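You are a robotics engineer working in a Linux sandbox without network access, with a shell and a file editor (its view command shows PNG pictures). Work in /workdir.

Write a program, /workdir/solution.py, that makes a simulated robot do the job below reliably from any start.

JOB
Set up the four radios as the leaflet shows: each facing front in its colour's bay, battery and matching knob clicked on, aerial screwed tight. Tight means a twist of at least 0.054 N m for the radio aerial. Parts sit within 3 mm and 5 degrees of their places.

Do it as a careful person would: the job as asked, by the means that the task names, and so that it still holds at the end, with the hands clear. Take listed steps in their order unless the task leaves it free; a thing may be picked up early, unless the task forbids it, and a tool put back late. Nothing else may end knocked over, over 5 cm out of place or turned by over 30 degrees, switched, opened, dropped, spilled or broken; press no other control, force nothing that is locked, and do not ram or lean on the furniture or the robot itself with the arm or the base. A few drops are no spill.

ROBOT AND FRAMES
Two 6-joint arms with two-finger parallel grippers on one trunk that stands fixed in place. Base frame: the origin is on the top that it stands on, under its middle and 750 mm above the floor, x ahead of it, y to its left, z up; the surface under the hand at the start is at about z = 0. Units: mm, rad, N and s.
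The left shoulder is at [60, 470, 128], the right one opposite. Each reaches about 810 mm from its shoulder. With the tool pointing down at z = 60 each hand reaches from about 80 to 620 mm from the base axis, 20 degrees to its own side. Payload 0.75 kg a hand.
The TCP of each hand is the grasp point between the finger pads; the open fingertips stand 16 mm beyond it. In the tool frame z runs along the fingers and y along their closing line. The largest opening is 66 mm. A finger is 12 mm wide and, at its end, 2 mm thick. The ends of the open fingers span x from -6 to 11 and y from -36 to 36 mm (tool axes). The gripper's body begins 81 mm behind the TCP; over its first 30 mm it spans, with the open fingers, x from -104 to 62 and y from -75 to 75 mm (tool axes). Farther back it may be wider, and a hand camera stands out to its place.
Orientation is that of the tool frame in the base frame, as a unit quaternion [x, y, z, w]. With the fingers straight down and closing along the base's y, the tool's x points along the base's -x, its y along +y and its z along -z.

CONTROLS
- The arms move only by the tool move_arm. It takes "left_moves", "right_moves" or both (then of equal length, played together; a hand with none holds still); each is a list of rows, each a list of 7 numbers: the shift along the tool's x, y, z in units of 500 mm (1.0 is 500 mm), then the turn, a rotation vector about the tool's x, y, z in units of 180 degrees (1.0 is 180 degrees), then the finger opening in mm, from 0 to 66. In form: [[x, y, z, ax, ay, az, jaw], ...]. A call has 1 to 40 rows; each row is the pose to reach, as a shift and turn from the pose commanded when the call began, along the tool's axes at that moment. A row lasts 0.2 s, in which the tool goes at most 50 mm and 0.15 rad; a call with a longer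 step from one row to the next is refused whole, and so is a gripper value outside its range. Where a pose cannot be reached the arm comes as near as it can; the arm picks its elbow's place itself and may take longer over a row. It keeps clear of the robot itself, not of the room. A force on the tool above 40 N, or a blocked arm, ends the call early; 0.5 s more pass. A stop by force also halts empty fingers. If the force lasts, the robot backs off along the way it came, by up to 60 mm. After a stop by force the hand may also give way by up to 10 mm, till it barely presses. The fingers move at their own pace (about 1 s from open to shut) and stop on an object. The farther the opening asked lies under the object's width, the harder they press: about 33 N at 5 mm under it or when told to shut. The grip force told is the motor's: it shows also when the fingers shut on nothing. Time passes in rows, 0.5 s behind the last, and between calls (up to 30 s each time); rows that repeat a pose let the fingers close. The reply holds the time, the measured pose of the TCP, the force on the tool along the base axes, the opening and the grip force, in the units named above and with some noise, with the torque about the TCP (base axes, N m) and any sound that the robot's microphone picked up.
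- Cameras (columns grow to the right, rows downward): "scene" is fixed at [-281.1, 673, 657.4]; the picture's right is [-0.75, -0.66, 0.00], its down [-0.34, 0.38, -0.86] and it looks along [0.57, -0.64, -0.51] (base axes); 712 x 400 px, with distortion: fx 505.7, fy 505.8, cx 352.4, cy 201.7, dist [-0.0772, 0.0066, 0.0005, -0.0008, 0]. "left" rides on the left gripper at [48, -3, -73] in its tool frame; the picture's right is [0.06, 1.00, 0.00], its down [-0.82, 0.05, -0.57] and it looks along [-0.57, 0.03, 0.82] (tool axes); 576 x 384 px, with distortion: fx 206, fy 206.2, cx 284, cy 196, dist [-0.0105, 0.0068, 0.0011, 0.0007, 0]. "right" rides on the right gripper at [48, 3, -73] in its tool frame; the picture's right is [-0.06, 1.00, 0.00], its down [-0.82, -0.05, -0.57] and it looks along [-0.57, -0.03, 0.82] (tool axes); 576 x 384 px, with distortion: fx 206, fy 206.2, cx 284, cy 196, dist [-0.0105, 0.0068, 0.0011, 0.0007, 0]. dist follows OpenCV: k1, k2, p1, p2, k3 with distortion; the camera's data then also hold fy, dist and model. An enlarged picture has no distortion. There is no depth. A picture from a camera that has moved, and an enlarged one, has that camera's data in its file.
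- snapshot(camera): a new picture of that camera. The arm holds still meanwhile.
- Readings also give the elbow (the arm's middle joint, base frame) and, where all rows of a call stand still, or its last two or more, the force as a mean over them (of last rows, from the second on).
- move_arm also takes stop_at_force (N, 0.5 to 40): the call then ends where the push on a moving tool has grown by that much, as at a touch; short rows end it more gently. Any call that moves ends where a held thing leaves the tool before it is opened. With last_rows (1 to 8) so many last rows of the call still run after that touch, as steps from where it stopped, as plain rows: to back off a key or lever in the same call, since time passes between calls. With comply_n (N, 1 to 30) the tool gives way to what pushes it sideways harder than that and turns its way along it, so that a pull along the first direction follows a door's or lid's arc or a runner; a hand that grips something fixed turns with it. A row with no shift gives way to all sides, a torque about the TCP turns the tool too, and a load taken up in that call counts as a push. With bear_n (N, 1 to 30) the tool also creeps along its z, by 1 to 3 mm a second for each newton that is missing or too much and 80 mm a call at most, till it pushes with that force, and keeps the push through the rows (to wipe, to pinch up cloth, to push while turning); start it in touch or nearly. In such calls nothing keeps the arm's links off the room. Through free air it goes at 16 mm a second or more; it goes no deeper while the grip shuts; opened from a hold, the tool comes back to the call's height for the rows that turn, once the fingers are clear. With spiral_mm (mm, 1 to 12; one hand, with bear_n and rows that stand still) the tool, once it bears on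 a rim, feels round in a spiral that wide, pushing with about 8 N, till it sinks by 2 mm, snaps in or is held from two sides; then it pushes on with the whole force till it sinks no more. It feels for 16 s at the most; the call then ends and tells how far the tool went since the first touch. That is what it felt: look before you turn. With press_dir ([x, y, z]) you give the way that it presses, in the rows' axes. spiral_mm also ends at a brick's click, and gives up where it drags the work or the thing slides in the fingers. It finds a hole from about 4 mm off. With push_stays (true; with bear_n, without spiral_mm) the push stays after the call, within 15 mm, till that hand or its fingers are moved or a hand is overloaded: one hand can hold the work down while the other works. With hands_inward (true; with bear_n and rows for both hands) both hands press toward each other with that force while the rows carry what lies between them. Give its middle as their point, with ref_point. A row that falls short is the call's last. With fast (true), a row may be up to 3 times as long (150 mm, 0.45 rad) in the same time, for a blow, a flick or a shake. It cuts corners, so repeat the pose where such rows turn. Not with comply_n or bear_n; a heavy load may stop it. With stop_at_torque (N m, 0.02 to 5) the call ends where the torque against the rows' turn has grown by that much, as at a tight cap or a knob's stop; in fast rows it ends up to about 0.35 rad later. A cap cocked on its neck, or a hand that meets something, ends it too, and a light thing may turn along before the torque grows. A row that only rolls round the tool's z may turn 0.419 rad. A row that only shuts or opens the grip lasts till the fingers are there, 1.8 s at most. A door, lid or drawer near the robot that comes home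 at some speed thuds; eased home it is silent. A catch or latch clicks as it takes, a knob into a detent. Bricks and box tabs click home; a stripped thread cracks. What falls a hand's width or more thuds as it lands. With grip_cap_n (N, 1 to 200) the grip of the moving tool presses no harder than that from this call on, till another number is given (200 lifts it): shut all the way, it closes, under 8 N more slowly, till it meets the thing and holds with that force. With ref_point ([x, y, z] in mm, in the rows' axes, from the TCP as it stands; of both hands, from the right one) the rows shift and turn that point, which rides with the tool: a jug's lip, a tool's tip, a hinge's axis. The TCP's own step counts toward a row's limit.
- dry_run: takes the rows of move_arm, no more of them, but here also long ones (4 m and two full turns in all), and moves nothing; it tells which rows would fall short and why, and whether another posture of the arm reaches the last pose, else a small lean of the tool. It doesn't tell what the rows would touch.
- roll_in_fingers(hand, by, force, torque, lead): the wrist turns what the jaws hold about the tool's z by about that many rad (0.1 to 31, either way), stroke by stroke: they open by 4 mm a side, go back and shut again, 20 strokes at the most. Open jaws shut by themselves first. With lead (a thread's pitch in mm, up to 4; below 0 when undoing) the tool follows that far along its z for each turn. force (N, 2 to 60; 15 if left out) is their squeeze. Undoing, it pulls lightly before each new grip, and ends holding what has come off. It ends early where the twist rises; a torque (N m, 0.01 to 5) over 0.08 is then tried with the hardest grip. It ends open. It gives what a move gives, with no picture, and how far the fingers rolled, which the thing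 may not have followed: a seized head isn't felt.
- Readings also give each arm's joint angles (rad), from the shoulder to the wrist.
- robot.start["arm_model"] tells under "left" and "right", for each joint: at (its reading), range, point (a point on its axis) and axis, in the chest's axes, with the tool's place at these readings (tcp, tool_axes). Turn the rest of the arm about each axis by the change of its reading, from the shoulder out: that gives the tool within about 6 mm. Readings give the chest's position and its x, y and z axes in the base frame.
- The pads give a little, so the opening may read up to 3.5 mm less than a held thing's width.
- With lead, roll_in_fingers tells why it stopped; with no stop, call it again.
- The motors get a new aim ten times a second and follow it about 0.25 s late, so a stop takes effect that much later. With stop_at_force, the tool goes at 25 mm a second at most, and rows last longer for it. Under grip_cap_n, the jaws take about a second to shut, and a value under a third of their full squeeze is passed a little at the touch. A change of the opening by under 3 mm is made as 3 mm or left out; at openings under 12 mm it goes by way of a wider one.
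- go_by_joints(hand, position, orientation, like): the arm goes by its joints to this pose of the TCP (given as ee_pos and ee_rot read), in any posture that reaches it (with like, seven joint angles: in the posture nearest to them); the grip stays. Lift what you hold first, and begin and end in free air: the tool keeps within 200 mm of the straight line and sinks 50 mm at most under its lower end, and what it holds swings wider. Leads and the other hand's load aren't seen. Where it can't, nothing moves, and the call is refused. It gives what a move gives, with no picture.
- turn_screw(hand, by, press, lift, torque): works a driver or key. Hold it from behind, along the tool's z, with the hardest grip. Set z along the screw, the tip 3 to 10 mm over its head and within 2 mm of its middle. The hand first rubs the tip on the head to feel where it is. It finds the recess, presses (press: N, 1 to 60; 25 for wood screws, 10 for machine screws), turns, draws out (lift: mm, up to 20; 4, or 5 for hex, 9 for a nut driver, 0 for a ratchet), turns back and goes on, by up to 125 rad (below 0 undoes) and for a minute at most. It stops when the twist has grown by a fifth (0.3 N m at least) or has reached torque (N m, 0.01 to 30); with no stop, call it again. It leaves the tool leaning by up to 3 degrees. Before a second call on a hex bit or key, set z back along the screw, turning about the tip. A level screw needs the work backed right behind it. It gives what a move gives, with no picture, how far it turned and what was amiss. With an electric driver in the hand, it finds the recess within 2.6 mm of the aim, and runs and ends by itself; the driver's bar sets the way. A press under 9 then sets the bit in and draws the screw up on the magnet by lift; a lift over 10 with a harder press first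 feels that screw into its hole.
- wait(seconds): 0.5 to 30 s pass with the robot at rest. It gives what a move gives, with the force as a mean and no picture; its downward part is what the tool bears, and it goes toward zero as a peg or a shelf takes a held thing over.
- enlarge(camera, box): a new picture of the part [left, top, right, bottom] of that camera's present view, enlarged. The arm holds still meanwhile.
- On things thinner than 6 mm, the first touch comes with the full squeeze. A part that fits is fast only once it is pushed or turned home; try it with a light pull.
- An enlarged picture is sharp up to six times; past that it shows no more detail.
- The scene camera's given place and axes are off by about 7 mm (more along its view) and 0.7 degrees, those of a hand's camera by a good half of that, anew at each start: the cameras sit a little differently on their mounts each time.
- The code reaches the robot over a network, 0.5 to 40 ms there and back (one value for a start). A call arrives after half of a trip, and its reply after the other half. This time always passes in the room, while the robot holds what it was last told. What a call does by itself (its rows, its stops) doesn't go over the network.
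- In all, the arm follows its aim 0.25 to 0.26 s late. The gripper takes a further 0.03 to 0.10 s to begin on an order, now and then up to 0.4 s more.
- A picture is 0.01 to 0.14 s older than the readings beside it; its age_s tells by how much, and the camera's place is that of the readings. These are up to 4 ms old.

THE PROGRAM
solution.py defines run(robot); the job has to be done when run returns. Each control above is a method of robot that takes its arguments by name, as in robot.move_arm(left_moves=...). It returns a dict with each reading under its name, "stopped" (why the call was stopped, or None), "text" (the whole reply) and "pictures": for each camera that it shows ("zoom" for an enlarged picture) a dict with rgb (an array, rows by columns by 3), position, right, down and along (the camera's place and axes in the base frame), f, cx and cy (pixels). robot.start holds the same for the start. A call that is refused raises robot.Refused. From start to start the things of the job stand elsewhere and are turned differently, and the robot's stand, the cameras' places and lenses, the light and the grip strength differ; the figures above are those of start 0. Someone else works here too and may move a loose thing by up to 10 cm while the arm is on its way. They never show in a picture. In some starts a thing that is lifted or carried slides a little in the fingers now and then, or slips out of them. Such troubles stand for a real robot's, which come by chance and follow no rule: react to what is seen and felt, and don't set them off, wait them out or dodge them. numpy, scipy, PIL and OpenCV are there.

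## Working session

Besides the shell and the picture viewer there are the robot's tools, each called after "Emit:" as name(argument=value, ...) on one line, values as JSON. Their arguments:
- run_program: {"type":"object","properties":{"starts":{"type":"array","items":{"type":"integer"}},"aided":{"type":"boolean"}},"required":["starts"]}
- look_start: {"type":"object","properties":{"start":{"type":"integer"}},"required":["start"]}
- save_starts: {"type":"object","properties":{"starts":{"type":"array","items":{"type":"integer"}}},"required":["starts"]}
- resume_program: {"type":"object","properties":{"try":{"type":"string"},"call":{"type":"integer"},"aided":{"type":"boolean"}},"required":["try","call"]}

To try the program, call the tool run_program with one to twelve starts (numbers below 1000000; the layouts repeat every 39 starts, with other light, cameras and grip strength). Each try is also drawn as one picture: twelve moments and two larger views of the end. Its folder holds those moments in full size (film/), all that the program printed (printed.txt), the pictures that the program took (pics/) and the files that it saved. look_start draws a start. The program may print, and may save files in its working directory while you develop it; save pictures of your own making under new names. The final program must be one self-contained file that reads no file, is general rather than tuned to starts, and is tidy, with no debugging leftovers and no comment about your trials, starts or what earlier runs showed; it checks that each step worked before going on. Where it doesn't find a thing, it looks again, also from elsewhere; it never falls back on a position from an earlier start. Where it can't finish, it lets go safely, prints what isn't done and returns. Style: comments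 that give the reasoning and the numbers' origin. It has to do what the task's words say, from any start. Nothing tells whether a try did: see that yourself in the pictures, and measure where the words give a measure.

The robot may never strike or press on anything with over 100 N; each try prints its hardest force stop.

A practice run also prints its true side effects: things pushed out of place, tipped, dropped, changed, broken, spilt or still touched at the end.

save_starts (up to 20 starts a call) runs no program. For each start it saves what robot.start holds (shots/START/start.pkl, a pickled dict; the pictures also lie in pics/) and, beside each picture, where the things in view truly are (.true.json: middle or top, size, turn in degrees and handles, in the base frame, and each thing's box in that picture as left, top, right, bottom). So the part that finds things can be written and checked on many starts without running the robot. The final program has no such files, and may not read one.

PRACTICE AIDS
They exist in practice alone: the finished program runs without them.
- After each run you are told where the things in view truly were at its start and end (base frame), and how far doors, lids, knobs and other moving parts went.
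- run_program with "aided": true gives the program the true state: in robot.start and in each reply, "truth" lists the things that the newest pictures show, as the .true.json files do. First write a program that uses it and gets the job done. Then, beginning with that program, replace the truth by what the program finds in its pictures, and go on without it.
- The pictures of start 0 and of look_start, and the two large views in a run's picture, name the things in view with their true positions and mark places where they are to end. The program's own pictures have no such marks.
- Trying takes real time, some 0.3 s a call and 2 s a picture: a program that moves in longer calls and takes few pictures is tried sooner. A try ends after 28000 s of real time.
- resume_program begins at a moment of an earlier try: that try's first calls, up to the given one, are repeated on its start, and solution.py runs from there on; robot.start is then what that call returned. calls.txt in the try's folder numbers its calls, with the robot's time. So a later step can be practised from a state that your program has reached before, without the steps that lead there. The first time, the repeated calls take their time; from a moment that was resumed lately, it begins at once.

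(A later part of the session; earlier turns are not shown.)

Emit:
run_program(starts=[128,129,130,131,132,133,134,135,136,19,156,157], aided=true)

```text
start 128: the program ran to its end; ended at 1339 s after 1012 calls; force stops 0; side effects: none; picture: runs/047_start128/film.png
truly, at the start (base frame, mm): radio charger middle [242.0, -51.0, 17.0], turned 90.0 degrees; red crew radio middle [352.0, -417.0, 63.0], turned -91.0 degrees; yellow crew radio middle [367.0, 322.0, 63.0], turned -90.0 degrees; green crew radio middle [359.0, -320.0, 63.0], turned 172.0 degrees; blue crew radio middle [367.0, 202.0, 63.0], turned -90.0 degrees; radio battery middle [281.0, -415.0, 55.0], turned -91.0 degrees; red channel knob middle [223.0, 294.0, 18.0], turned -90.0 degrees; radio aerial middle [208.0, -385.0, 40.0], turned -91.0 degrees; radio battery middle [297.0, 322.0, 55.0], turned -90.0 degrees; yellow channel knob middle [223.0, 174.0, 18.0], turned -90.0 degrees; radio aerial middle [223.0, 350.0, 40.0], turned -90.0 degrees; radio battery middle [284.0, -295.0, 55.0], turned -91.0 degrees; green channel knob middle [217.0, -423.0, 18.0], turned 164.0 degrees; radio aerial middle [211.0, -265.0, 40.0], turned -91.0 degrees; radio battery middle [297.0, 202.0, 55.0], turned -90.0 degrees; blue channel knob middle [210.0, -321.0, 18.0], turned -91.0 degrees
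truly, at the end (base frame, mm): radio charger middle [242.0, -51.0, 17.0], turned 90.0 degrees; red crew radio middle [227.0, -168.0, 66.0], turned 90.0 degrees; yellow crew radio middle [228.0, -90.0, 66.0], turned 91.0 degrees; green crew radio middle [228.0, -12.0, 66.0], turned 91.0 degrees; blue crew radio middle [229.0, 66.0, 66.0], turned 90.0 degrees; radio battery middle [216.0, -90.0, 64.0], turned 90.0 degrees; red channel knob middle [236.0, -155.0, 119.0], turned -48.0 degrees; radio aerial middle [237.0, -103.0, 141.0], turned 60.0 degrees; radio battery middle [217.0, -13.0, 64.0], turned 91.0 degrees; yellow channel knob middle [236.0, -77.0, 119.0], turned -45.0 degrees; radio aerial middle [237.0, -25.0, 141.0], turned 140.0 degrees; radio battery middle [215.0, -168.0, 64.0], turned 90.0 degrees; green channel knob middle [237.0, 1.0, 119.0], turned -28.0 degrees; radio aerial middle [236.0, -181.0, 141.0], turned 49.0 degrees; radio battery middle [217.0, 66.0, 64.0], turned 90.0 degrees; blue channel knob middle [237.0, 79.0, 119.0], turned -136.0 degrees
All four radios are set up.

start 129: the program ran to its end; ended at 1058 s after 832 calls; force stops 0; side effects: none; picture: runs/047_start129/film.png
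truly, at the start (base frame, mm): radio charger middle [238.0, 22.0, 17.0], turned 180.0 degrees; red crew radio middle [354.0, -366.0, 63.0], turned -91.0 degrees; yellow crew radio middle [367.0, 372.0, 63.0], turned -90.0 degrees; green crew radio middle [355.0, -246.0, 63.0], turned -91.0 degrees; blue crew radio middle [377.0, 242.0, 63.0], turned 7.0 degrees; radio battery middle [283.0, -365.0, 55.0], turned -91.0 degrees; red channel knob middle [208.0, 333.0, 18.0], turned 116.0 degrees; radio aerial middle [210.0, -336.0, 40.0], turned -91.0 degrees; radio battery middle [297.0, 372.0, 55.0], turned -90.0 degrees; yellow channel knob middle [223.0, 224.0, 18.0], turned -90.0 degrees; radio aerial middle [223.0, 400.0, 40.0], turned -90.0 degrees; radio battery middle [285.0, -245.0, 55.0], turned -91.0 degrees; green channel knob middle [215.0, -373.0, 18.0], turned 149.0 degrees; radio aerial middle [212.0, -216.0, 40.0], turned -91.0 degrees; radio battery middle [297.0, 252.0, 55.0], turned -90.0 degrees; blue channel knob middle [230.0, -253.0, 18.0], turned -54.0 degrees
truly, at the end (base frame, mm): radio charger middle [238.0, 23.0, 17.0], turned 180.0 degrees; red crew radio middle [355.0, 8.0, 66.0], turned -179.0 degrees; yellow crew radio middle [277.0, 8.0, 66.0], turned -179.0 degrees; green crew radio middle [199.0, 9.0, 66.0], turned -179.0 degrees; blue crew radio middle [121.0, 9.0, 66.0], turned -179.0 degrees; radio battery middle [277.0, -3.0, 64.0], turned -179.0 degrees; red channel knob middle [341.0, 17.0, 119.0], turned 70.0 degrees; radio aerial middle [290.0, 18.0, 141.0], turned 140.0 degrees; radio battery middle [355.0, -3.0, 64.0], turned -179.0 degrees; yellow channel knob middle [264.0, 17.0, 119.0], turned -118.0 degrees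; radio aerial middle [133.0, 18.0, 141.0], turned -145.0 degrees; radio battery middle [199.0, -3.0, 64.0], turned -179.0 degrees; green channel knob middle [186.0, 17.0, 119.0], turned 17.0 degrees; radio aerial middle [212.0, 18.0, 141.0], turned 125.0 degrees; radio battery middle [121.0, -3.0, 64.0], turned -179.0 degrees; blue channel knob middle [107.0, 17.0, 119.0], turned 166.0 degrees
All four radios are set up.

start 130: the program ran to its end; ended at 1378 s after 978 calls; force stops 0; side effects: none; picture: runs/047_start130/film.png
truly, at the start (base frame, mm): radio charger middle [237.0, 70.0, 17.0], turned 27.0 degrees; red crew radio middle [332.0, -302.0, 63.0], turned 120.0 degrees; yellow crew radio middle [383.0, 412.0, 63.0], turned -153.0 degrees; green crew radio middle [337.0, -202.0, 63.0], turned -93.0 degrees; blue crew radio middle [383.0, 320.0, 63.0], turned -33.0 degrees; radio battery middle [261.0, -318.0, 55.0], turned -93.0 degrees; red channel knob middle [209.0, 377.0, 18.0], turned -55.0 degrees; radio aerial middle [189.0, -286.0, 40.0], turned -93.0 degrees; radio battery middle [297.0, 422.0, 55.0], turned -90.0 degrees; yellow channel knob middle [223.0, 274.0, 18.0], turned -90.0 degrees; radio aerial middle [223.0, 450.0, 40.0], turned -90.0 degrees; radio battery middle [267.0, -198.0, 55.0], turned -93.0 degrees; green channel knob middle [177.0, -321.0, 18.0], turned -153.0 degrees; radio aerial middle [195.0, -167.0, 40.0], turned -93.0 degrees; radio battery middle [297.0, 302.0, 55.0], turned -90.0 degrees; blue channel knob middle [192.0, -222.0, 18.0], turned -93.0 degrees
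truly, at the end (base frame, mm): radio charger middle [237.0, 70.0, 17.0], turned 27.0 degrees; red crew radio middle [126.0, 30.0, 66.0], turned 27.0 degrees; yellow crew radio middle [196.0, 65.0, 66.0], turned 28.0 degrees; green crew radio middle [265.0, 100.0, 66.0], turned 28.0 degrees; blue crew radio middle [334.0, 135.0, 66.0], turned 26.0 degrees; radio battery middle [190.0, 75.0, 64.0], turned 27.0 degrees; red channel knob middle [142.0, 28.0, 119.0], turned 113.0 degrees; radio aerial middle [189.0, 51.0, 141.0], turned -30.0 degrees; radio battery middle [329.0, 145.0, 64.0], turned 26.0 degrees; yellow channel knob middle [212.0, 63.0, 119.0], turned 93.0 degrees; radio aerial middle [258.0, 86.0, 141.0], turned 13.0 degrees; radio battery middle [120.0, 40.0, 64.0], turned 26.0 degrees; radio aerial middle [119.0, 16.0, 141.0], turned -29.0 degrees; radio battery middle [260.0, 110.0, 64.0], turned 28.0 degrees; blue channel knob middle [351.0, 133.0, 119.0], turned 84.0 degrees; radio aerial middle [327.0, 122.0, 141.0], turned 58.0 degrees
All four radios are set up.

start 131: the program ran to its end; ended at 1240 s after 911 calls; force stops 0; side effects: none; picture: runs/047_start131/film.png
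truly, at the start (base frame, mm): radio charger middle [249.0, -10.0, 17.0], turned 161.0 degrees; red crew radio middle [364.0, -373.0, 63.0], turned -92.0 degrees; yellow crew radio middle [367.0, 372.0, 63.0], turned -90.0 degrees; green crew radio middle [368.0, -253.0, 63.0], turned -92.0 degrees; blue crew radio middle [367.0, 252.0, 63.0], turned -90.0 degrees; radio battery middle [294.0, -371.0, 55.0], turned -92.0 degrees; radio aerial middle [221.0, -341.0, 40.0], turned -92.0 degrees; radio battery middle [297.0, 372.0, 55.0], turned -90.0 degrees; yellow channel knob middle [223.0, 224.0, 18.0], turned -90.0 degrees; radio aerial middle [223.0, 400.0, 40.0], turned -90.0 degrees; radio battery middle [297.0, -251.0, 55.0], turned -92.0 degrees; radio aerial middle [224.0, -221.0, 40.0], turned -92.0 degrees; radio battery middle [297.0, 252.0, 55.0], turned -90.0 degrees; blue channel knob middle [231.0, -259.0, 18.0], turned -124.0 degrees; radio aerial middle [223.0, 280.0, 40.0], turned -90.0 degrees; crew radio parts board middle [294.0, -311.0, 12.0], turned -92.0 degrees
truly, at the end (base frame, mm): radio charger middle [249.0, -10.0, 17.0], turned 161.0 degrees; red crew radio middle [355.0, -61.0, 66.0], turned 162.0 degrees; yellow crew radio middle [282.0, -37.0, 66.0], turned 162.0 degrees; green crew radio middle [207.0, -11.0, 66.0], turned 162.0 degrees; blue crew radio middle [134.0, 14.0, 66.0], turned 162.0 degrees; radio battery middle [278.0, -48.0, 64.0], turned 162.0 degrees; red channel knob middle [345.0, -48.0, 119.0], turned 27.0 degrees; radio aerial middle [296.0, -32.0, 141.0], turned 142.0 degrees; radio battery middle [204.0, -22.0, 64.0], turned 163.0 degrees; yellow channel knob middle [272.0, -24.0, 119.0], turned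 96.0 degrees; radio aerial middle [222.0, -6.0, 141.0], turned -161.0 degrees; radio battery middle [352.0, -72.0, 64.0], turned 162.0 degrees; green channel knob middle [197.0, 1.0, 119.0], turned 96.0 degrees; radio aerial middle [370.0, -56.0, 141.0], turned 121.0 degrees; radio battery middle [130.0, 3.0, 64.0], turned 162.0 degrees; blue channel knob middle [124.0, 26.0, 119.0], turned 33.0 degrees
All four radios are set up.

start 132: the program ran to its end; ended at 1202 s after 882 calls; force stops 0; side effects: none; picture: runs/047_start132/film.png
truly, at the start (base frame, mm): radio charger middle [203.0, -6.0, 17.0], turned 126.0 degrees; red crew radio middle [367.0, -372.0, 63.0], turned -90.0 degrees; yellow crew radio middle [352.0, 367.0, 63.0], turned -91.0 degrees; green crew radio middle [352.0, -271.0, 63.0], turned -116.0 degrees; blue crew radio middle [349.0, 247.0, 63.0], turned -91.0 degrees; radio battery middle [297.0, -372.0, 55.0], turned -90.0 degrees; red channel knob middle [208.0, 343.0, 18.0], turned -91.0 degrees; radio aerial middle [223.0, -344.0, 40.0], turned -90.0 degrees; radio battery middle [282.0, 369.0, 55.0], turned -91.0 degrees; yellow channel knob middle [205.0, 223.0, 18.0], turned -91.0 degrees; radio aerial middle [209.0, 399.0, 40.0], turned -91.0 degrees; radio battery middle [297.0, -252.0, 55.0], turned -90.0 degrees; green channel knob middle [239.0, -409.0, 18.0], turned 84.0 degrees; radio aerial middle [223.0, -224.0, 40.0], turned -90.0 degrees; radio battery middle [279.0, 249.0, 55.0], turned -91.0 degrees; blue channel knob middle [241.0, -260.0, 18.0], turned -31.0 degrees
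truly, at the end (base frame, mm): radio charger middle [203.0, -6.0, 17.0], turned 126.0 degrees; red crew radio middle [260.0, -109.0, 66.0], turned 127.0 degrees; yellow crew radio middle [214.0, -46.0, 66.0], turned 126.0 degrees; green crew radio middle [169.0, 17.0, 66.0], turned 126.0 degrees; blue crew radio middle [123.0, 81.0, 66.0], turned 127.0 degrees; radio battery middle [205.0, -52.0, 64.0], turned 125.0 degrees; red channel knob middle [260.0, -93.0, 119.0], turned -10.0 degrees; radio aerial middle [229.0, -50.0, 141.0], turned 86.0 degrees; radio battery middle [160.0, 11.0, 64.0], turned 126.0 degrees; yellow channel knob middle [214.0, -29.0, 119.0], turned -170.0 degrees; radio aerial middle [138.0, 76.0, 141.0], turned 158.0 degrees; radio battery middle [251.0, -116.0, 64.0], turned 126.0 degrees; green channel knob middle [168.0, 33.0, 119.0], turned -75.0 degrees; radio aerial middle [275.0, -113.0, 141.0], turned 71.0 degrees; radio battery middle [114.0, 74.0, 64.0], turned 127.0 degrees; blue channel knob middle [122.0, 97.0, 119.0], turned -71.0 degrees
All four radios are set up.

start 133: the program ran to its end; ended at 1365 s after 1051 calls; force stops 0; side effects: none; picture: runs/047_start133/film.png
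truly, at the start (base frame, mm): radio charger middle [293.0, -9.0, 17.0], turned -93.0 degrees; red crew radio middle [367.0, -372.0, 63.0], turned -90.0 degrees; yellow crew radio middle [367.0, 372.0, 63.0], turned -90.0 degrees; green crew radio middle [367.0, -252.0, 63.0], turned -90.0 degrees; blue crew radio middle [367.0, 252.0, 63.0], turned -90.0 degrees; radio battery middle [297.0, -372.0, 55.0], turned -90.0 degrees; red channel knob middle [223.0, 344.0, 18.0], turned -90.0 degrees; radio aerial middle [223.0, -344.0, 40.0], turned -90.0 degrees; radio battery middle [297.0, 372.0, 55.0], turned -90.0 degrees; yellow channel knob middle [223.0, 224.0, 18.0], turned -90.0 degrees; radio aerial middle [223.0, 400.0, 40.0], turned -90.0 degrees; radio battery middle [297.0, -252.0, 55.0], turned -90.0 degrees; green channel knob middle [223.0, -400.0, 18.0], turned -90.0 degrees; radio aerial middle [223.0, -224.0, 40.0], turned -90.0 degrees; radio battery middle [297.0, 252.0, 55.0], turned -90.0 degrees; blue channel knob middle [223.0, -280.0, 18.0], turned -90.0 degrees
truly, at the end (base frame, mm): radio charger middle [293.0, -9.0, 17.0], turned -93.0 degrees; red crew radio middle [314.0, 107.0, 66.0], turned -93.0 degrees; yellow crew radio middle [309.0, 29.0, 66.0], turned -92.0 degrees; green crew radio middle [305.0, -49.0, 66.0], turned -92.0 degrees; blue crew radio middle [301.0, -126.0, 66.0], turned -92.0 degrees; radio battery middle [312.0, -127.0, 64.0], turned -93.0 degrees; red channel knob middle [304.0, 94.0, 119.0], turned -47.0 degrees; radio aerial middle [292.0, -114.0, 141.0], turned -133.0 degrees; radio battery middle [325.0, 107.0, 64.0], turned -93.0 degrees; yellow channel knob middle [300.0, 16.0, 119.0], turned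 -27.0 degrees; radio aerial middle [305.0, 120.0, 141.0], turned -55.0 degrees; radio battery middle [316.0, -49.0, 64.0], turned -92.0 degrees; green channel knob middle [295.0, -62.0, 119.0], turned -137.0 degrees; radio aerial middle [296.0, -36.0, 141.0], turned -148.0 degrees; radio battery middle [321.0, 29.0, 64.0], turned -92.0 degrees; blue channel knob middle [291.0, -140.0, 119.0], turned -137.0 degrees
All four radios are set up.

start 134: the program ran to its end; ended at 1214 s after 898 calls; force stops 0; side effects: none; picture: runs/047_start134/film.png
truly, at the start (base frame, mm): radio charger middle [245.0, 60.0, 17.0], turned -143.0 degrees; red crew radio middle [322.0, -319.0, 63.0], turned -97.0 degrees; yellow crew radio middle [377.0, 423.0, 63.0], turned -88.0 degrees; green crew radio middle [336.0, -200.0, 63.0], turned -97.0 degrees; blue crew radio middle [381.0, 303.0, 63.0], turned -88.0 degrees; radio battery middle [253.0, -311.0, 55.0], turned -97.0 degrees; red channel knob middle [234.0, 391.0, 18.0], turned -88.0 degrees; radio aerial middle [183.0, -274.0, 40.0], turned -97.0 degrees; radio battery middle [307.0, 421.0, 55.0], turned -88.0 degrees; yellow channel knob middle [251.0, 252.0, 18.0], turned 44.0 degrees; radio aerial middle [233.0, 447.0, 40.0], turned -88.0 degrees; radio battery middle [267.0, -191.0, 55.0], turned -97.0 degrees; green channel knob middle [176.0, -330.0, 18.0], turned -97.0 degrees; radio aerial middle [197.0, -155.0, 40.0], turned -97.0 degrees; radio battery middle [311.0, 301.0, 55.0], turned -88.0 degrees; blue channel knob middle [190.0, -211.0, 18.0], turned -97.0 degrees
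truly, at the end (base frame, mm): radio charger middle [245.0, 60.0, 17.0], turned -143.0 degrees; red crew radio middle [347.0, 119.0, 66.0], turned -143.0 degrees; yellow crew radio middle [285.0, 72.0, 66.0], turned -142.0 degrees; green crew radio middle [223.0, 26.0, 66.0], turned -144.0 degrees; blue crew radio middle [160.0, -21.0, 66.0], turned -142.0 degrees; radio battery middle [167.0, -30.0, 64.0], turned -142.0 degrees; red channel knob middle [331.0, 118.0, 119.0], turned -92.0 degrees; radio aerial middle [165.0, -6.0, 141.0], turned 153.0 degrees; radio battery middle [354.0, 110.0, 64.0], turned -143.0 degrees; yellow channel knob middle [269.0, 71.0, 119.0], turned 36.0 degrees; radio aerial middle [352.0, 133.0, 141.0], turned -136.0 degrees; radio battery middle [229.0, 16.0, 64.0], turned -144.0 degrees; green channel knob middle [207.0, 25.0, 119.0], turned 151.0 degrees; radio aerial middle [227.0, 40.0, 141.0], turned 156.0 degrees; radio battery middle [292.0, 63.0, 64.0], turned -142.0 degrees; blue channel knob middle [144.0, -22.0, 119.0], turned 150.0 degrees
All four radios are set up.

start 135: the program ran to its end; ended at 1560 s after 1106 calls; force stops 0; side effects: none; picture: runs/047_start135/film.png
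truly, at the start (base frame, mm): radio charger middle [295.0, 8.0, 17.0], turned 76.0 degrees; red crew radio middle [365.0, -386.0, 63.0], turned -39.0 degrees; yellow crew radio middle [367.0, 372.0, 63.0], turned -90.0 degrees; green crew radio middle [368.0, -267.0, 63.0], turned -98.0 degrees; blue crew radio middle [367.0, 252.0, 63.0], turned -90.0 degrees; radio battery middle [297.0, -372.0, 55.0], turned -90.0 degrees; red channel knob middle [223.0, 344.0, 18.0], turned -90.0 degrees; radio aerial middle [223.0, -344.0, 40.0], turned -90.0 degrees; radio battery middle [297.0, 372.0, 55.0], turned -90.0 degrees; yellow channel knob middle [223.0, 224.0, 18.0], turned -90.0 degrees; radio aerial middle [223.0, 400.0, 40.0], turned -90.0 degrees; radio battery middle [297.0, -252.0, 55.0], turned -90.0 degrees; green channel knob middle [220.0, -378.0, 18.0], turned -111.0 degrees; radio aerial middle [223.0, -224.0, 40.0], turned -90.0 degrees; radio battery middle [297.0, 252.0, 55.0], turned -90.0 degrees; blue channel knob middle [223.0, -280.0, 18.0], turned -90.0 degrees
truly, at the end (base frame, mm): radio charger middle [295.0, 8.0, 17.0], turned 76.0 degrees; red crew radio middle [253.0, -103.0, 66.0], turned 77.0 degrees; yellow crew radio middle [272.0, -27.0, 66.0], turned 77.0 degrees; green crew radio middle [291.0, 49.0, 66.0], turned 77.0 degrees; blue crew radio middle [309.0, 125.0, 66.0], turned 77.0 degrees; radio battery middle [261.0, -24.0, 64.0], turned 77.0 degrees; red channel knob middle [265.0, -92.0, 119.0], turned -28.0 degrees; radio aerial middle [278.0, -41.0, 141.0], turned 53.0 degrees; radio battery middle [280.0, 51.0, 64.0], turned 77.0 degrees; yellow channel knob middle [309.0, -19.0, 42.0], turned 79.0 degrees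; radio aerial middle [297.0, 35.0, 141.0], turned 111.0 degrees; radio battery middle [242.0, -100.0, 64.0], turned 77.0 degrees; green channel knob middle [302.0, 60.0, 119.0], turned 138.0 degrees; radio aerial middle [259.0, -117.0, 141.0], turned 22.0 degrees; radio battery middle [298.0, 128.0, 64.0], turned 77.0 degrees; blue channel knob middle [321.0, 136.0, 119.0], turned -177.0 degrees
the yellow knob could not be fitted; the yellow knob is not where it was; the yellow knob was not found
Not done: yellow radio's knob

start 136: the program ran to its end; ended at 1100 s after 894 calls; force stops 0; side effects: none; picture: runs/047_start136/film.png
truly, at the start (base frame, mm): radio charger middle [248.0, -51.0, 17.0], turned -80.0 degrees; red crew radio middle [373.0, -414.0, 63.0], turned -89.0 degrees; yellow crew radio middle [352.0, 310.0, 63.0], turned 148.0 degrees; green crew radio middle [363.0, -289.0, 63.0], turned 26.0 degrees; blue crew radio middle [367.0, 202.0, 63.0], turned -90.0 degrees; radio battery middle [302.0, -415.0, 55.0], turned -89.0 degrees; red channel knob middle [223.0, 294.0, 18.0], turned -90.0 degrees; radio aerial middle [228.0, -388.0, 40.0], turned -89.0 degrees; radio battery middle [297.0, 322.0, 55.0], turned -90.0 degrees; yellow channel knob middle [223.0, 174.0, 18.0], turned -90.0 degrees; radio aerial middle [223.0, 350.0, 40.0], turned -90.0 degrees; radio battery middle [301.0, -295.0, 55.0], turned -89.0 degrees; green channel knob middle [229.0, -444.0, 18.0], turned -89.0 degrees; radio aerial middle [226.0, -268.0, 40.0], turned -89.0 degrees; radio battery middle [297.0, 202.0, 55.0], turned -90.0 degrees; blue channel knob middle [227.0, -324.0, 18.0], turned -89.0 degrees
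truly, at the end (base frame, mm): radio charger middle [248.0, -50.0, 17.0], turned -80.0 degrees; red crew radio middle [241.0, 67.0, 66.0], turned -79.0 degrees; yellow crew radio middle [255.0, -9.0, 66.0], turned -79.0 degrees; green crew radio middle [269.0, -86.0, 66.0], turned -79.0 degrees; blue crew radio middle [283.0, -163.0, 66.0], turned -79.0 degrees; radio battery middle [294.0, -161.0, 64.0], turned -79.0 degrees; red channel knob middle [235.0, 52.0, 119.0], turned -35.0 degrees; radio aerial middle [272.0, -152.0, 141.0], turned -120.0 degrees; radio battery middle [252.0, 69.0, 64.0], turned -79.0 degrees; yellow channel knob middle [249.0, -24.0, 119.0], turned -19.0 degrees; radio aerial middle [230.0, 78.0, 141.0], turned -43.0 degrees; radio battery middle [280.0, -84.0, 64.0], turned -79.0 degrees; green channel knob middle [263.0, -101.0, 119.0], turned -79.0 degrees; radio aerial middle [258.0, -76.0, 141.0], turned -118.0 degrees; radio battery middle [266.0, -7.0, 64.0], turned -79.0 degrees; blue channel knob middle [277.0, -178.0, 119.0], turned -124.0 degrees
All four radios are set up.

start 19: the program ran to its end; ended at 1088 s after 889 calls; force stops 0; side effects: none; picture: runs/047_start19/film.png
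truly, at the start (base frame, mm): radio charger middle [248.0, -51.0, 17.0], turned -80.0 degrees; red crew radio middle [373.0, -414.0, 63.0], turned -89.0 degrees; yellow crew radio middle [352.0, 310.0, 63.0], turned 148.0 degrees; green crew radio middle [363.0, -289.0, 63.0], turned 26.0 degrees; blue crew radio middle [367.0, 202.0, 63.0], turned -90.0 degrees; radio battery middle [302.0, -415.0, 55.0], turned -89.0 degrees; red channel knob middle [223.0, 294.0, 18.0], turned -90.0 degrees; radio aerial middle [228.0, -388.0, 40.0], turned -89.0 degrees; radio battery middle [297.0, 322.0, 55.0], turned -90.0 degrees; yellow channel knob middle [223.0, 174.0, 18.0], turned -90.0 degrees; radio aerial middle [223.0, 350.0, 40.0], turned -90.0 degrees; radio battery middle [301.0, -295.0, 55.0], turned -89.0 degrees; green channel knob middle [229.0, -444.0, 18.0], turned -89.0 degrees; radio aerial middle [226.0, -268.0, 40.0], turned -89.0 degrees; radio battery middle [297.0, 202.0, 55.0], turned -90.0 degrees; blue channel knob middle [227.0, -324.0, 18.0], turned -89.0 degrees
truly, at the end (base frame, mm): radio charger middle [248.0, -50.0, 17.0], turned -80.0 degrees; red crew radio middle [241.0, 67.0, 66.0], turned -79.0 degrees; yellow crew radio middle [255.0, -9.0, 66.0], turned -79.0 degrees; green crew radio middle [269.0, -86.0, 66.0], turned -79.0 degrees; blue crew radio middle [283.0, -163.0, 66.0], turned -79.0 degrees; radio battery middle [294.0, -160.0, 64.0], turned -79.0 degrees; red channel knob middle [234.0, 53.0, 119.0], turned -35.0 degrees; radio aerial middle [272.0, -152.0, 141.0], turned -118.0 degrees; radio battery middle [252.0, 70.0, 64.0], turned -79.0 degrees; yellow channel knob middle [249.0, -24.0, 119.0], turned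 -18.0 degrees; radio aerial middle [229.0, 78.0, 141.0], turned -44.0 degrees; radio battery middle [280.0, -84.0, 64.0], turned -79.0 degrees; green channel knob middle [263.0, -101.0, 119.0], turned -78.0 degrees; radio aerial middle [258.0, -76.0, 141.0], turned -118.0 degrees; radio battery middle [266.0, -7.0, 64.0], turned -79.0 degrees; blue channel knob middle [277.0, -177.0, 119.0], turned -123.0 degrees
All four radios are set up.

start 156: the program ran to its end; ended at 1720 s after 1254 calls; force stops 1, the hardest at 48 N; side effects: none; picture: runs/047_start156/film.png
truly, at the start (base frame, mm): radio charger middle [258.0, -42.0, 17.0], turned -96.0 degrees; red crew radio middle [368.0, -425.0, 63.0], turned -90.0 degrees; yellow crew radio middle [364.0, 319.0, 63.0], turned -90.0 degrees; green crew radio middle [383.0, -301.0, 63.0], turned -149.0 degrees; blue crew radio middle [376.0, 210.0, 63.0], turned -2.0 degrees; radio battery middle [298.0, -425.0, 55.0], turned -90.0 degrees; red channel knob middle [220.0, 292.0, 18.0], turned -90.0 degrees; radio aerial middle [224.0, -396.0, 40.0], turned -90.0 degrees; radio battery middle [294.0, 319.0, 55.0], turned -90.0 degrees; yellow channel knob middle [220.0, 172.0, 18.0], turned -90.0 degrees; radio aerial middle [220.0, 348.0, 40.0], turned -90.0 degrees; radio battery middle [298.0, -305.0, 55.0], turned -90.0 degrees; green channel knob middle [222.0, -428.0, 18.0], turned -59.0 degrees; radio aerial middle [224.0, -276.0, 40.0], turned -90.0 degrees; radio battery middle [294.0, 199.0, 55.0], turned -90.0 degrees; blue channel knob middle [224.0, -332.0, 18.0], turned -90.0 degrees
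truly, at the end (base frame, mm): radio charger middle [258.0, -43.0, 17.0], turned -96.0 degrees; red crew radio middle [285.0, 72.0, 66.0], turned -96.0 degrees; yellow crew radio middle [276.0, -5.0, 66.0], turned -95.0 degrees; green crew radio middle [267.0, -83.0, 66.0], turned -95.0 degrees; blue crew radio middle [259.0, -161.0, 66.0], turned -95.0 degrees; radio battery middle [270.0, -162.0, 64.0], turned -95.0 degrees; red channel knob middle [274.0, 59.0, 119.0], turned -66.0 degrees; radio aerial middle [251.0, -147.0, 141.0], turned -92.0 degrees; radio battery middle [287.0, -7.0, 64.0], turned -95.0 degrees; yellow channel knob middle [266.0, -18.0, 119.0], turned 147.0 degrees; radio aerial middle [277.0, 85.0, 141.0], turned -46.0 degrees; radio battery middle [279.0, -84.0, 64.0], turned -95.0 degrees; green channel knob middle [257.0, -96.0, 119.0], turned -110.0 degrees; radio aerial middle [260.0, -70.0, 141.0], turned -136.0 degrees; radio battery middle [296.0, 71.0, 64.0], turned -96.0 degrees; blue channel knob middle [249.0, -173.0, 119.0], turned 23.0 degrees
All four radios are set up.

start 157: the program ran to its end; ended at 1182 s after 896 calls; force stops 0; side effects: none; picture: runs/047_start157/film.png
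truly, at the start (base frame, mm): radio charger middle [240.0, -57.0, 17.0], turned -97.0 degrees; red crew radio middle [367.0, -422.0, 63.0], turned -90.0 degrees; yellow crew radio middle [356.0, 320.0, 63.0], turned -88.0 degrees; green crew radio middle [367.0, -302.0, 63.0], turned -90.0 degrees; blue crew radio middle [360.0, 200.0, 63.0], turned -88.0 degrees; radio battery middle [297.0, -422.0, 55.0], turned -90.0 degrees; red channel knob middle [219.0, 300.0, 18.0], turned 28.0 degrees; radio battery middle [286.0, 317.0, 55.0], turned -88.0 degrees; yellow channel knob middle [217.0, 167.0, 18.0], turned -88.0 degrees; radio aerial middle [212.0, 343.0, 40.0], turned -88.0 degrees; radio battery middle [297.0, -302.0, 55.0], turned -90.0 degrees; green channel knob middle [223.0, -450.0, 18.0], turned -90.0 degrees; radio aerial middle [223.0, -274.0, 40.0], turned -90.0 degrees; radio battery middle [290.0, 197.0, 55.0], turned -88.0 degrees; blue channel knob middle [223.0, -330.0, 18.0], turned -90.0 degrees; radio aerial middle [215.0, 223.0, 40.0], turned -88.0 degrees
truly, at the end (base frame, mm): radio charger middle [240.0, -58.0, 17.0], turned -97.0 degrees; red crew radio middle [268.0, 57.0, 66.0], turned -96.0 degrees; yellow crew radio middle [259.0, -21.0, 66.0], turned -96.0 degrees; green crew radio middle [249.0, -98.0, 66.0], turned -97.0 degrees; blue crew radio middle [239.0, -175.0, 66.0], turned -96.0 degrees; radio battery middle [251.0, -177.0, 64.0], turned -96.0 degrees; red channel knob middle [258.0, 44.0, 119.0], turned 67.0 degrees; radio aerial middle [232.0, -162.0, 141.0], turned -135.0 degrees; radio battery middle [280.0, 55.0, 64.0], turned -96.0 degrees; yellow channel knob middle [248.0, -33.0, 119.0], turned -29.0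 degrees; radio aerial middle [261.0, 70.0, 141.0], turned -60.0 degrees; radio battery middle [261.0, -99.0, 64.0], turned -97.0 degrees; green channel knob middle [239.0, -110.0, 119.0], turned -97.0 degrees; radio aerial middle [242.0, -85.0, 141.0], turned -133.0 degrees; radio battery middle [270.0, -22.0, 64.0], turned -96.0 degrees; blue channel knob middle [229.0, -188.0, 119.0], turned -140.0 degrees
All four radios are set up.
```

```bash
cd /workdir; python dev/events.py 047 40 | cut -c1-190 | grep -v "MOVED.*knob.*1[12][0-9]\.\] -> .*1[12][0-9]\.\]"; head -3 runs/047_start128/calls.txt
```

```text
== 047_start128 done 16 spirals 10 pushes 8 calls 1012
== 047_start129 done 16 spirals 7 pushes 8 calls 832
   72 SLID red crew radio 5 at [347.   2. 188.] tilt 10
   272 SLID radio battery 5 at [264.  -3. 188.] tilt 1
   420 SLID green channel knob 5 at [182.  23. 147.] tilt 1
== 047_start130 done 16 spirals 7 pushes 8 calls 978
   582 MOVED blue channel knob [328. -20.  16.] -> [339.  33.   9.] yaw -93.0 tilt 0
   583 MISHAP the blue knob is not where it was __init__ pick
   600 FOUND AGAIN blue knob [335. 38.8 8.5] tilt 0 yaw 0 buried 0.0
   600 IDENT 3 views merit 0.90 [335. 38.8 10. ] tilt 0
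   676 MOVED radio battery [121.  41.  67.] -> [121.  37.  66.] yaw 26.0 tilt 3
   828 MOVED yellow crew radio [195.  65.  66.] -> [195.  65.  70.] yaw 27.0 tilt 1
== 047_start131 done 16 spirals 6 pushes 8 calls 911
   82 picked False right red radio w 66.0 None
   593 MOVED yellow channel knob [223. 224.  18.] -> [268. 215.  18.] yaw -98.0 tilt 0
   594 MISHAP the yellow knob is not where it was __init__ pick
   595 MOVED yellow channel knob [268. 215.  18.] -> [282. 212.  18.] yaw -98.0 tilt 0
   616 FOUND AGAIN yellow knob [279.5 214. 17.5] tilt 0 yaw -3 buried 0.0
   616 IDENT 4 views merit 0.93 [279.5 213.9 18.8] tilt 0
== 047_start132 done 16 spirals 5 pushes 8 calls 882
== 047_start133 done 16 spirals 6 pushes 9 calls 1051
   78 picked False right red radio w 66.1 None
   92 SLID red crew radio 6 at [147.  41. 189.] tilt 1
   131 picked False left red radio w 66.1 None
   148 SLID red crew radio 7 at [313. 108. 190.] tilt 1
   231 picked False left yellow radio w 65.9 None
   251 picked False left yellow radio w 65.9 None
   376 !! move_arm ['stopped in row 5 (right hand): the held thing left the tool; the commanded pose is now the measured one']
   376 MISHAP the battery is not in the fingers any more __init__ dropped
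   376 SLID radio battery 93 at [ 296. -253.   55.] tilt 0
   404 FOUND AGAIN battery [ 294.9 -250.2 55. ] tilt 0 yaw -90 buried 13.5
   404 IDENT 4 views merit 0.84 [ 294.8 -249.7 56.5] tilt 1
   471 SLID radio battery 7 at [ 317. -129.  111.] tilt 1
   607 MOVED radio battery [322.  29.  79.] -> [321.  28.  70.] yaw -94.0 tilt 1
   608 MOVED radio battery [321.  28.  70.] -> [321.  28.  64.] yaw -93.0 tilt 1
   816 MISHAP the aerial is not where it was __init__ centre_on
== 047_start134 done 16 spirals 8 pushes 8 calls 898
   307 !! move_arm ['stopped in row 4 (right hand): the held thing left the tool; the commanded pose is now the measured one']
   307 MISHAP the battery is not in the fingers any more __init__ dropped
   307 SLID radio battery 75 at [ 253. -311.   55.] tilt 0
   330 FOUND AGAIN battery [ 248.5 -311.6 55. ] tilt 0 yaw -97 buried 13.5
   330 IDENT 4 views merit 0.71 [ 248.4 -311.5 57.7] tilt 0
   706 MOVED green crew radio [223.  25.  66.] -> [222.  27.  70.] yaw -143.0 tilt 1
== 047_start135 done 15 spirals 3 pushes 8 calls 1106
   702 !! move_arm ['heard: thud']
   707 MISHAP the yellow knob is not where it was __init__ secure
   727 IDENT 4 views merit 0.32 [321.4 -55.5 35.9] tilt 69
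   745 IDENT 4 views merit 0.31 [320.1 -55.2 35.5] tilt 93
   762 IDENT 3 views merit 0.55 [319.2 -19.9 40.2] tilt 97
   840 MISHAP the yellow knob was not found find g
   843 MISHAP the yellow knob could not be fitted; the yellow knob is not where it was; the yellow knob was not found install _install
== 047_start136 done 16 spirals 4 pushes 8 calls 894
== 047_start156 done 16 spirals 10 pushes 8 calls 1254
   141 !! move_arm ['stopped in row 6 (right hand): the held thing left the tool; the commanded pose is now the measured one']
   141 MISHAP the green radio is not in the fingers any more __init__ dropped
   141 SLID green crew radio 104 at [ 383. -300.   63.] tilt 0
   164 FOUND AGAIN green radio [ 392. -302.4 62.2] tilt 0 yaw -150 buried 0.0
   164 IDENT 3 views merit 0.75 [ 391.8 -302.3 63.3] tilt 0
   258 !! move_arm ['heard: thud', 'stopped in row 5 (left hand): the held thing left the tool; the commanded pose is now the measured one']
   258 MISHAP the blue radio is not in the fingers any more __init__ dropped
   258 SLID blue crew radio 78 at [121.  61.  54.] tilt 0
   286 FOUND AGAIN blue radio [131. 61.1 53.2] tilt 0 yaw -90 buried 0.0
   286 IDENT 2 views merit 0.77 [131.1 61. 53.9] tilt 0
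   601 !! move_arm ['heard: thud', 'stopped in row 11 (right hand): the held thing left the tool; the commanded pose is now the measured one']
   601 MISHAP the blue knob is not in the fingers any more __init__ dropped
   601 MOVED blue channel knob [ 224. -332.   18.] -> [ 252. -346.   17.] yaw -174.0 tilt 88
   628 FOUND AGAIN blue knob [ 260.1 -347.9 18.8] tilt 89 yaw 5 buried 0.0
   628 IDENT 4 views merit 0.88 [ 260.1 -347.9 18.8] tilt 89
   631 TURN blue knob right merit 15.6 open 30.5 pick z [-0.3 3.4 -9.4] x up 0.34 goal [ 131.9 -173.3 8.1] tilt 90 z [-0.7 3.1 -9.5]
   705 TURN blue knob right merit 15.2 open 30.5 pick z [ -0. 0. -10.] x up 0.00 goal [ 116.9 -203.3 8.1] tilt 90 z [ -0. 0. -10.]
   749 !! move_arm ['stopped in row 1 (right hand): the force on the tool passed its limit at 48 N (the readings are from after the stop); the commanded pose is now the measured
   760 TURN blue knob right merit 12.3 open 30.5 pick z [ 1.5 -6.3 -7.7] x up 0.64 goal [ 130. -165. 0.] tilt 0 z [ 7.3 -2.2 -6.4]
   848 MOVED red channel knob [220. 292.  18.] -> [265. 267.  18.] yaw -98.0 tilt 0
   849 MISHAP the red knob is not where it was __init__ pick
   850 MOVED red channel knob [265. 267.  18.] -> [278. 260.  18.] yaw -98.0 tilt 0
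   871 FOUND AGAIN red knob [288.4 259.2 17.5] tilt 0 yaw 4 buried 0.0
   871 IDENT 4 views merit 0.91 [288.4 259.2 19.2] tilt 0
   924 !! move_arm ['heard: thud', 'stopped in row 8 (left hand): the held thing left the tool; the commanded pose is now the measured one']
   924 MISHAP the yellow knob is not in the fingers any more __init__ dropped
   924 MOVED yellow channel knob [220. 172.  18.] -> [156. 150.   9.] yaw 125.0 tilt 2
   950 FOUND AGAIN yellow knob [165.5 150.3 8.5] tilt 0 yaw 8 buried 0.0
   950 IDENT 3 views merit 0.92 [165.6 150.3 9.2] tilt 0
== 047_start157 done 16 spirals 12 pushes 10 calls 896
   191 SLID blue crew radio 8 at [113.  75. 187.] tilt 1
   397 MOVED radio battery [279.  55.  79.] -> [280.  55.  70.] yaw -97.0 tilt 0
   398 MOVED radio battery [280.  55.  70.] -> [280.  55.  64.] yaw -97.0 tilt 1
   469 MOVED radio battery [271. -22.  78.] -> [271. -23.  68.] yaw -97.0 tilt 1
   470 MOVED radio battery [271. -23.  68.] -> [271. -23.  64.] yaw -97.0 tilt 1
== 047_start19 done 16 spirals 5 pushes 8 calls 889
1 1.4 s move_arm
2 3.9 s go_by_joints
3 4.6 s move_arm
```

```bash
cd /workdir; sed -n '/install yellow knob/,/install [a-z]* knob [^y]/p' runs/047_start135/log.txt | cut -c1-190 | head -120
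```

```text
[661] install yellow knob yellow radio
[665]     sight 121 yellow knob  sup 1.00 n 78 d [ 0.   0.9  1.  -0.   0.   0. ]
[672]     glide [-0.3  0.8 -0.7] [-0.3  0.3  0.1] [ 0.9 -0.7  1.9]
[675]     sight 122 yellow knob held sup 0.81 n 78 d [ 0.   0.2  0.   0.2 -0.2 -0. ]
[675]   picked True left yellow knob w 15.6 [ 3.7  0.1 20. ]
[679]     sight 123 yellow knob held sup 0.90 n 78 d [ 0.1 -0.1  0.   0.   0.  -0. ]
[680]     sight 124 yellow radio  sup 0.85 n 152 d [-1.3  0.1  0.5  0.2 -0.   0.2]
[680]    rel [ 1.  -0.4 27.  -0.4 -0.1]
[683]     glide [-0.6 -0.6 -0.5] [-0.1 -0.5  0. ] [ 2.1 -4.4  0.5]
[684]     sight 125 yellow knob held sup 0.82 n 78 d [ 0. -0. -0.  0.  0. -0.]
[685]     sight 126 yellow radio  sup 0.80 n 141 d [ 0.5  0.1 -0.   0.2 -0.   0.4]
[685]    rel [ 0.3 -0.1 18.   0.1 -0.4]
[690]     glide [-0.5  0.2 -4.5] [ 0.6 -0.3 -0.1] [ 3.3 -5.8  5.2]
[691]   !! move_arm ['the left tool went since the first touch: [6.9, 2.0, -4.1]']
[691]      press 6 {'spiral_mm': 2} tip [303.8 -15.3 114.4] F [ 3.6  0.8 13.7] w 15.4 t 869.1
[692]      press 6 {} tip [303.6 -15.2 114.4] F [1.  1.9 3.8] w 15.4 t 872.0
[693]     sight 127 yellow knob held sup 0.63 n 78 d [-0.2  0.3 -0.  -0.1  0.1 -0. ]
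[694]     sight 128 yellow radio  sup 0.87 n 102 d [-0.5  0.6  0.5  0.  -0.1  0.4]
[694]    rel [ 3.8 -7.9  3.5  2.3  2.3]
[700]      push [-8.1 -2.3  2. ] [ 0.1  0.6 -0.6] steps 6 Fmax 21 lat 11 F [0.9 2.1 6.2] False
[702]   !! move_arm ['heard: thud']
[706]     sight 129 yellow radio  sup 0.95 n 153 d [-0.5 -0.1 -0.1 -0.   0.  -0.3]
[707]     sight 130 yellow knob  sup 0.46 n 78 d [ 2.1 -3.6  0.6 -0.1 -0.1  0. ]
[707]   MISHAP the yellow knob is not where it was __init__ secure
[727]   IDENT 4 views merit 0.32 [321.4 -55.5  35.9] tilt 69
[745]   IDENT 4 views merit 0.31 [320.1 -55.2  35.5] tilt 93
[762]   IDENT 3 views merit 0.55 [319.2 -19.9  40.2] tilt 97
[769]      not allowed [  75.  -114.6  265. ] [  0.   0. -10.]
[770]      not allowed [  75.4 -121.2  265. ] [  0.   0. -10.]
[771]      not allowed [  77.4 -108.5  265. ] [  0.   0. -10.]
[772]      not allowed [ 136.3 -114.6  260.8] [-2.6  0.  -9.7]
[773]      not allowed [130.9 -95.3 260.8] [-2.3 -1.1 -9.7]
[774]      not allowed [ 133.  -134.4  260.8] [-2.3  1.1 -9.7]
[819]      not allowed [  75.  -347.6  265. ] [  0.   0. -10.]
[820]      not allowed [  75.4 -354.2  265. ] [  0.   0. -10.]
[821]      not allowed [  77.4 -341.5  265. ] [  0.   0. -10.]
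[822]      not allowed [ 136.3 -347.6  260.8] [-2.6  0.  -9.7]
[823]      not allowed [ 130.9 -328.3  260.8] [-2.3 -1.1 -9.7]
[824]      not allowed [ 133.  -367.4  260.8] [-2.3  1.1 -9.7]
[840]   MISHAP the yellow knob was not found find g
[843]   MISHAP the yellow knob could not be fitted; the yellow knob is not where it was; the yellow knob was not found install _install
[843] install aerial red radio
[848]     sight 131 aerial  sup 0.87 n 63 d [ 1.   2.7  1.3 -0.   0.   0. ]
[855]     glide [0.1 0.8 0.5] [ 0.5 -0.4  0.1] [0.3 0.2 0.8]
[858]     sight 132 aerial held sup 0.89 n 63 d [ 0.1  0.6  0.9  0.6 -0.1 -0. ]
[858]   picked True right aerial w 12.7 [ 0.2  0.2 34.5]
[862]     sight 133 aerial held sup 0.95 n 63 d [ 0.2  0.   0.   0.  -0.2 -0. ]
[863]     sight 134 red radio  sup 0.85 n 134 d [-0.3 -0.1  0.2 -0.  -0.1  0.1]
[863]    rel [ 0.4  0.3 24.6  0.2 -0.1]
[866]     glide [-0.4  0.6 -1.5] [-0.2 -0.1  0.3] [2.3 3.1 1.1]
[867]     sight 135 aerial held sup 0.98 n 63 d [-0.   0.1  0.   0.1  0.  -0. ]
[868]     sight 136 red radio  sup 0.83 n 119 d [ 0.1  0.   0.2  0.  -0.  -0.2]
[868]    rel [-0.6 -0.5 16.8  0.1 -0.1]
[873]     glide [-0.5 -0.2 -1.6] [0.3 0.5 0.1] [-0.4 -1.6 11. ]
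[874]     sight 137 aerial held sup 0.89 n 62 d [ 0.3  0.1  0.1  0.4 -0.6  0. ]
[875]     sight 138 red radio  sup 0.91 n 115 d [-0.3 -0.3  0.2 -0.  -0.  -0.2]
[875]    rel [ 0.9  0.   3.   0.1 -0.1]
[876]      roll 4.7 -> 4.7 F [-0.9 -1.6  5.7] Tq -0.01 w 12.9 g 28.7
[880]     sight 139 aerial  sup 0.95 n 94 d [-0.2 -0.2  1.9 -0.2  0.1 -0. ]
[882]      centred [ 0.9  0.1 17.3]
[884]      roll 5.74 -> 5.72 F [ 2.2  3.5 -0.9] Tq 0.05 w 12.7 g 29.3
[887]     sight 140 aerial  sup 0.96 n 95 d [ 0.4 -0.1 -0.6  0.1  0.   0. ]
[888]      centred [ 1.2  0.1 15.7]
[890]      roll 5.72 -> 5.71 F [-1.9 -2.1  2.6] Tq 0.05 w 12.7 g 28.8
[893]     sight 141 aerial  sup 0.94 n 95 d [-0.2  0.5 -0.9  0.   0.1  0. ]
[893]      centred [ 0.6 -0.8 14.3]
[895]   !! move_arm ['stopped in row 19 (right hand): the torque grew by the amount asked; the commanded pose is now the measured one']
[895]      roll 5.72 -> 2.64 F [0.3 0.  0.1] Tq -0.13 w 12.7 g 28.9
[897]     sight 142 aerial  sup 0.97 n 94 d [ 1.1  0.3 -0.8 -0.1 -0.1  0. ]
[898]      centred [ 0.8 -0.6 15.1]
[900]   !! move_arm ['stopped in row 3 (right hand): the torque grew by the amount asked; the commanded pose is now the measured one']
[900]      roll 3.09 -> 0.12 F [ 0.1 -0.3 -0.1] Tq -0.1 w 12.7 g 29.4
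[904]     sight 143 aerial  sup 1.00 n 93 d [-0.5 -0.6 -0.2 -0.  -0.1 -0. ]
[904]   done aerial [ 0.5 -0.  -0.6 -0.2 -0.   0. ]
[904] install aerial yellow radio
[909]     sight 144 aerial  sup 0.94 n 62 d [ 2.   2.2  1.4  0.   0.  -0. ]
[916]     glide [-0.   0.9  0.4] [-0.2 -0.2 -0.1] [ 0.9 -0.1  1.3]
[919]     sight 145 aerial held sup 0.76 n 67 d [-1.   0.2  1.4  0.4  1.1 -0. ]
[919]   picked True right aerial w 12.7 [ 1.   0.7 33.8]
[923]     sight 146 aerial held sup 0.95 n 61 d [ 1.6  0.3  0.3  0.3 -1.8 -0. ]
[924]     sight 147 yellow radio  sup 0.94 n 138 d [ 0.1  0.1 -0.2 -0.2  0.  -0.3]
[924]    rel [ 1.5  1.3 22.3  1.6 -1.6]
[926]     glide [ 0.4  0.4 -0.2] [ 0.1 -0.1 -0.1] [2.7 4.9 1.1]
[927]     sight 148 aerial held sup 0.98 n 60 d [-0. -0.  0. -0. -0.  0.]
[928]     sight 149 yellow radio  sup 0.84 n 119 d [-0.  -0.4 -0.  -0.1 -0.   0. ]
[928]    rel [-0.4  0.6 15.7  0.3  0. ]
[933]     glide [ 0.4 -0.2 -2.1] [-0.2  0.6  0.2] [2.8 4.3 2.5]
[934]     sight 150 aerial held sup 0.98 n 60 d [ 0.2  0.   0.   0.  -0.4  0. ]
[935]     sight 151 yellow radio  sup 0.85 n 115 d [ 0.1 -0.3  0.3 -0.2 -0.4 -0.1]
[935]    rel [ 0.8  0.4  3.4  0.  -0.1]
[936]      roll 4.67 -> 4.65 F [1.6 3.7 2.4] Tq 0.01 w 12.7 g 29.0
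[939]     sight 152 aerial  sup 0.97 n 94 d [ 1.1 -0.5  1.3 -0.2  0.2 -0. ]
[941]      centred [ 1.  -0.9 15.2]
[943]      roll 5.73 -> 5.72 F [ 1.   2.5 -0.4] Tq 0.02 w 12.7 g 28.6
[946]     sight 153 aerial  sup 0.96 n 94 d [ 0.3  0.5 -0.6  0.   0.2 -0. ]
[948]      centred [ 0.6 -0.5 17.2]
[950]      roll 5.7 -> 5.69 F [1.7 2.8 0. ] Tq 0.04 w 12.4 g 28.6
[953]     sight 154 aerial  sup 0.97 n 93 d [ 0.3 -0.4 -0.6  0.1  0.1 -0. ]
[956]      centred [ 0.9 -0.1 17.1]
[958]   !! move_arm ['stopped in row 20 (right hand): the torque grew by the amount asked; the commanded pose is now the measured one']
[958]      roll 5.71 -> 2.73 F [-1.6 -2.   0. ] Tq -0.12 w 12.7 g 28.7
[960]     sight 155 aerial  sup 0.94 n 95 d [ 1.2  0.5 -0.7  0.  -0.1 -0. ]
[962]      centred [ 1.4 -0.2 17. ]
[964]   !! move_arm ['stopped in row 3 (right hand): the torque grew by the amount asked; the commanded pose is now the measured one']
[964]      roll 2.98 -> 0.09 F [1.1 2.  1.9] Tq -0.08 w 12.7 g 29.0
[968]     sight 156 aerial  sup 0.99 n 94 d [-0.8  0.2  0.  -0.1 -0.  -0. ]
[968]   done aerial [ 2.   0.4 -0.6 -0.1  0.4 -0. ]
[968] install aerial green radio
[974]     sight 157 aerial  sup 0.95 n 63 d [-0.2  0.2  1.4 -0.   0.   0. ]
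[981]     glide [-0.4  0.7 -0.8] [-0.4  0.2  0.1] [-1.   1.1  0.8]
[984]     sight 158 aerial held sup 0.81 n 72 d [-1.9  0.8  1.5  0.2  0.8  0. ]
[984]   picked True left aerial w 12.7 [ 3.8 -0.2 35.1]
[988]     sight 159 aerial held sup 1.00 n 67 d [ 1.7 -0.6  0.3 -0.6 -1.8 -0. ]
[989]     sight 160 green radio  sup 0.82 n 130 d [-0.3  0.5 -0.3 -0.   0.   0.2]
[989]    rel [-0.8  0.5 21.3  1.  -2.6]
[991]     glide [-0.   0.1 -1. ] [-0.3 -0.3  0.2] [ 4.1 -4.   0.6]
[992]     sight 161 aerial held sup 1.00 n 67 d [ 0.  -0.   0.  -0.  -0.1 -0. ]
[993]     sight 162 green radio  sup 0.82 n 118 d [-0.  -0.2 -0.1 -0.  -0.1  0.5]
[993]    rel [-0.   0.5 16.7  0.1 -0.5]
[998]     glide [-0.   0.3 -2.7] [-0.   0.4 -0.1] [ 2.  -2.3  3.3]
```

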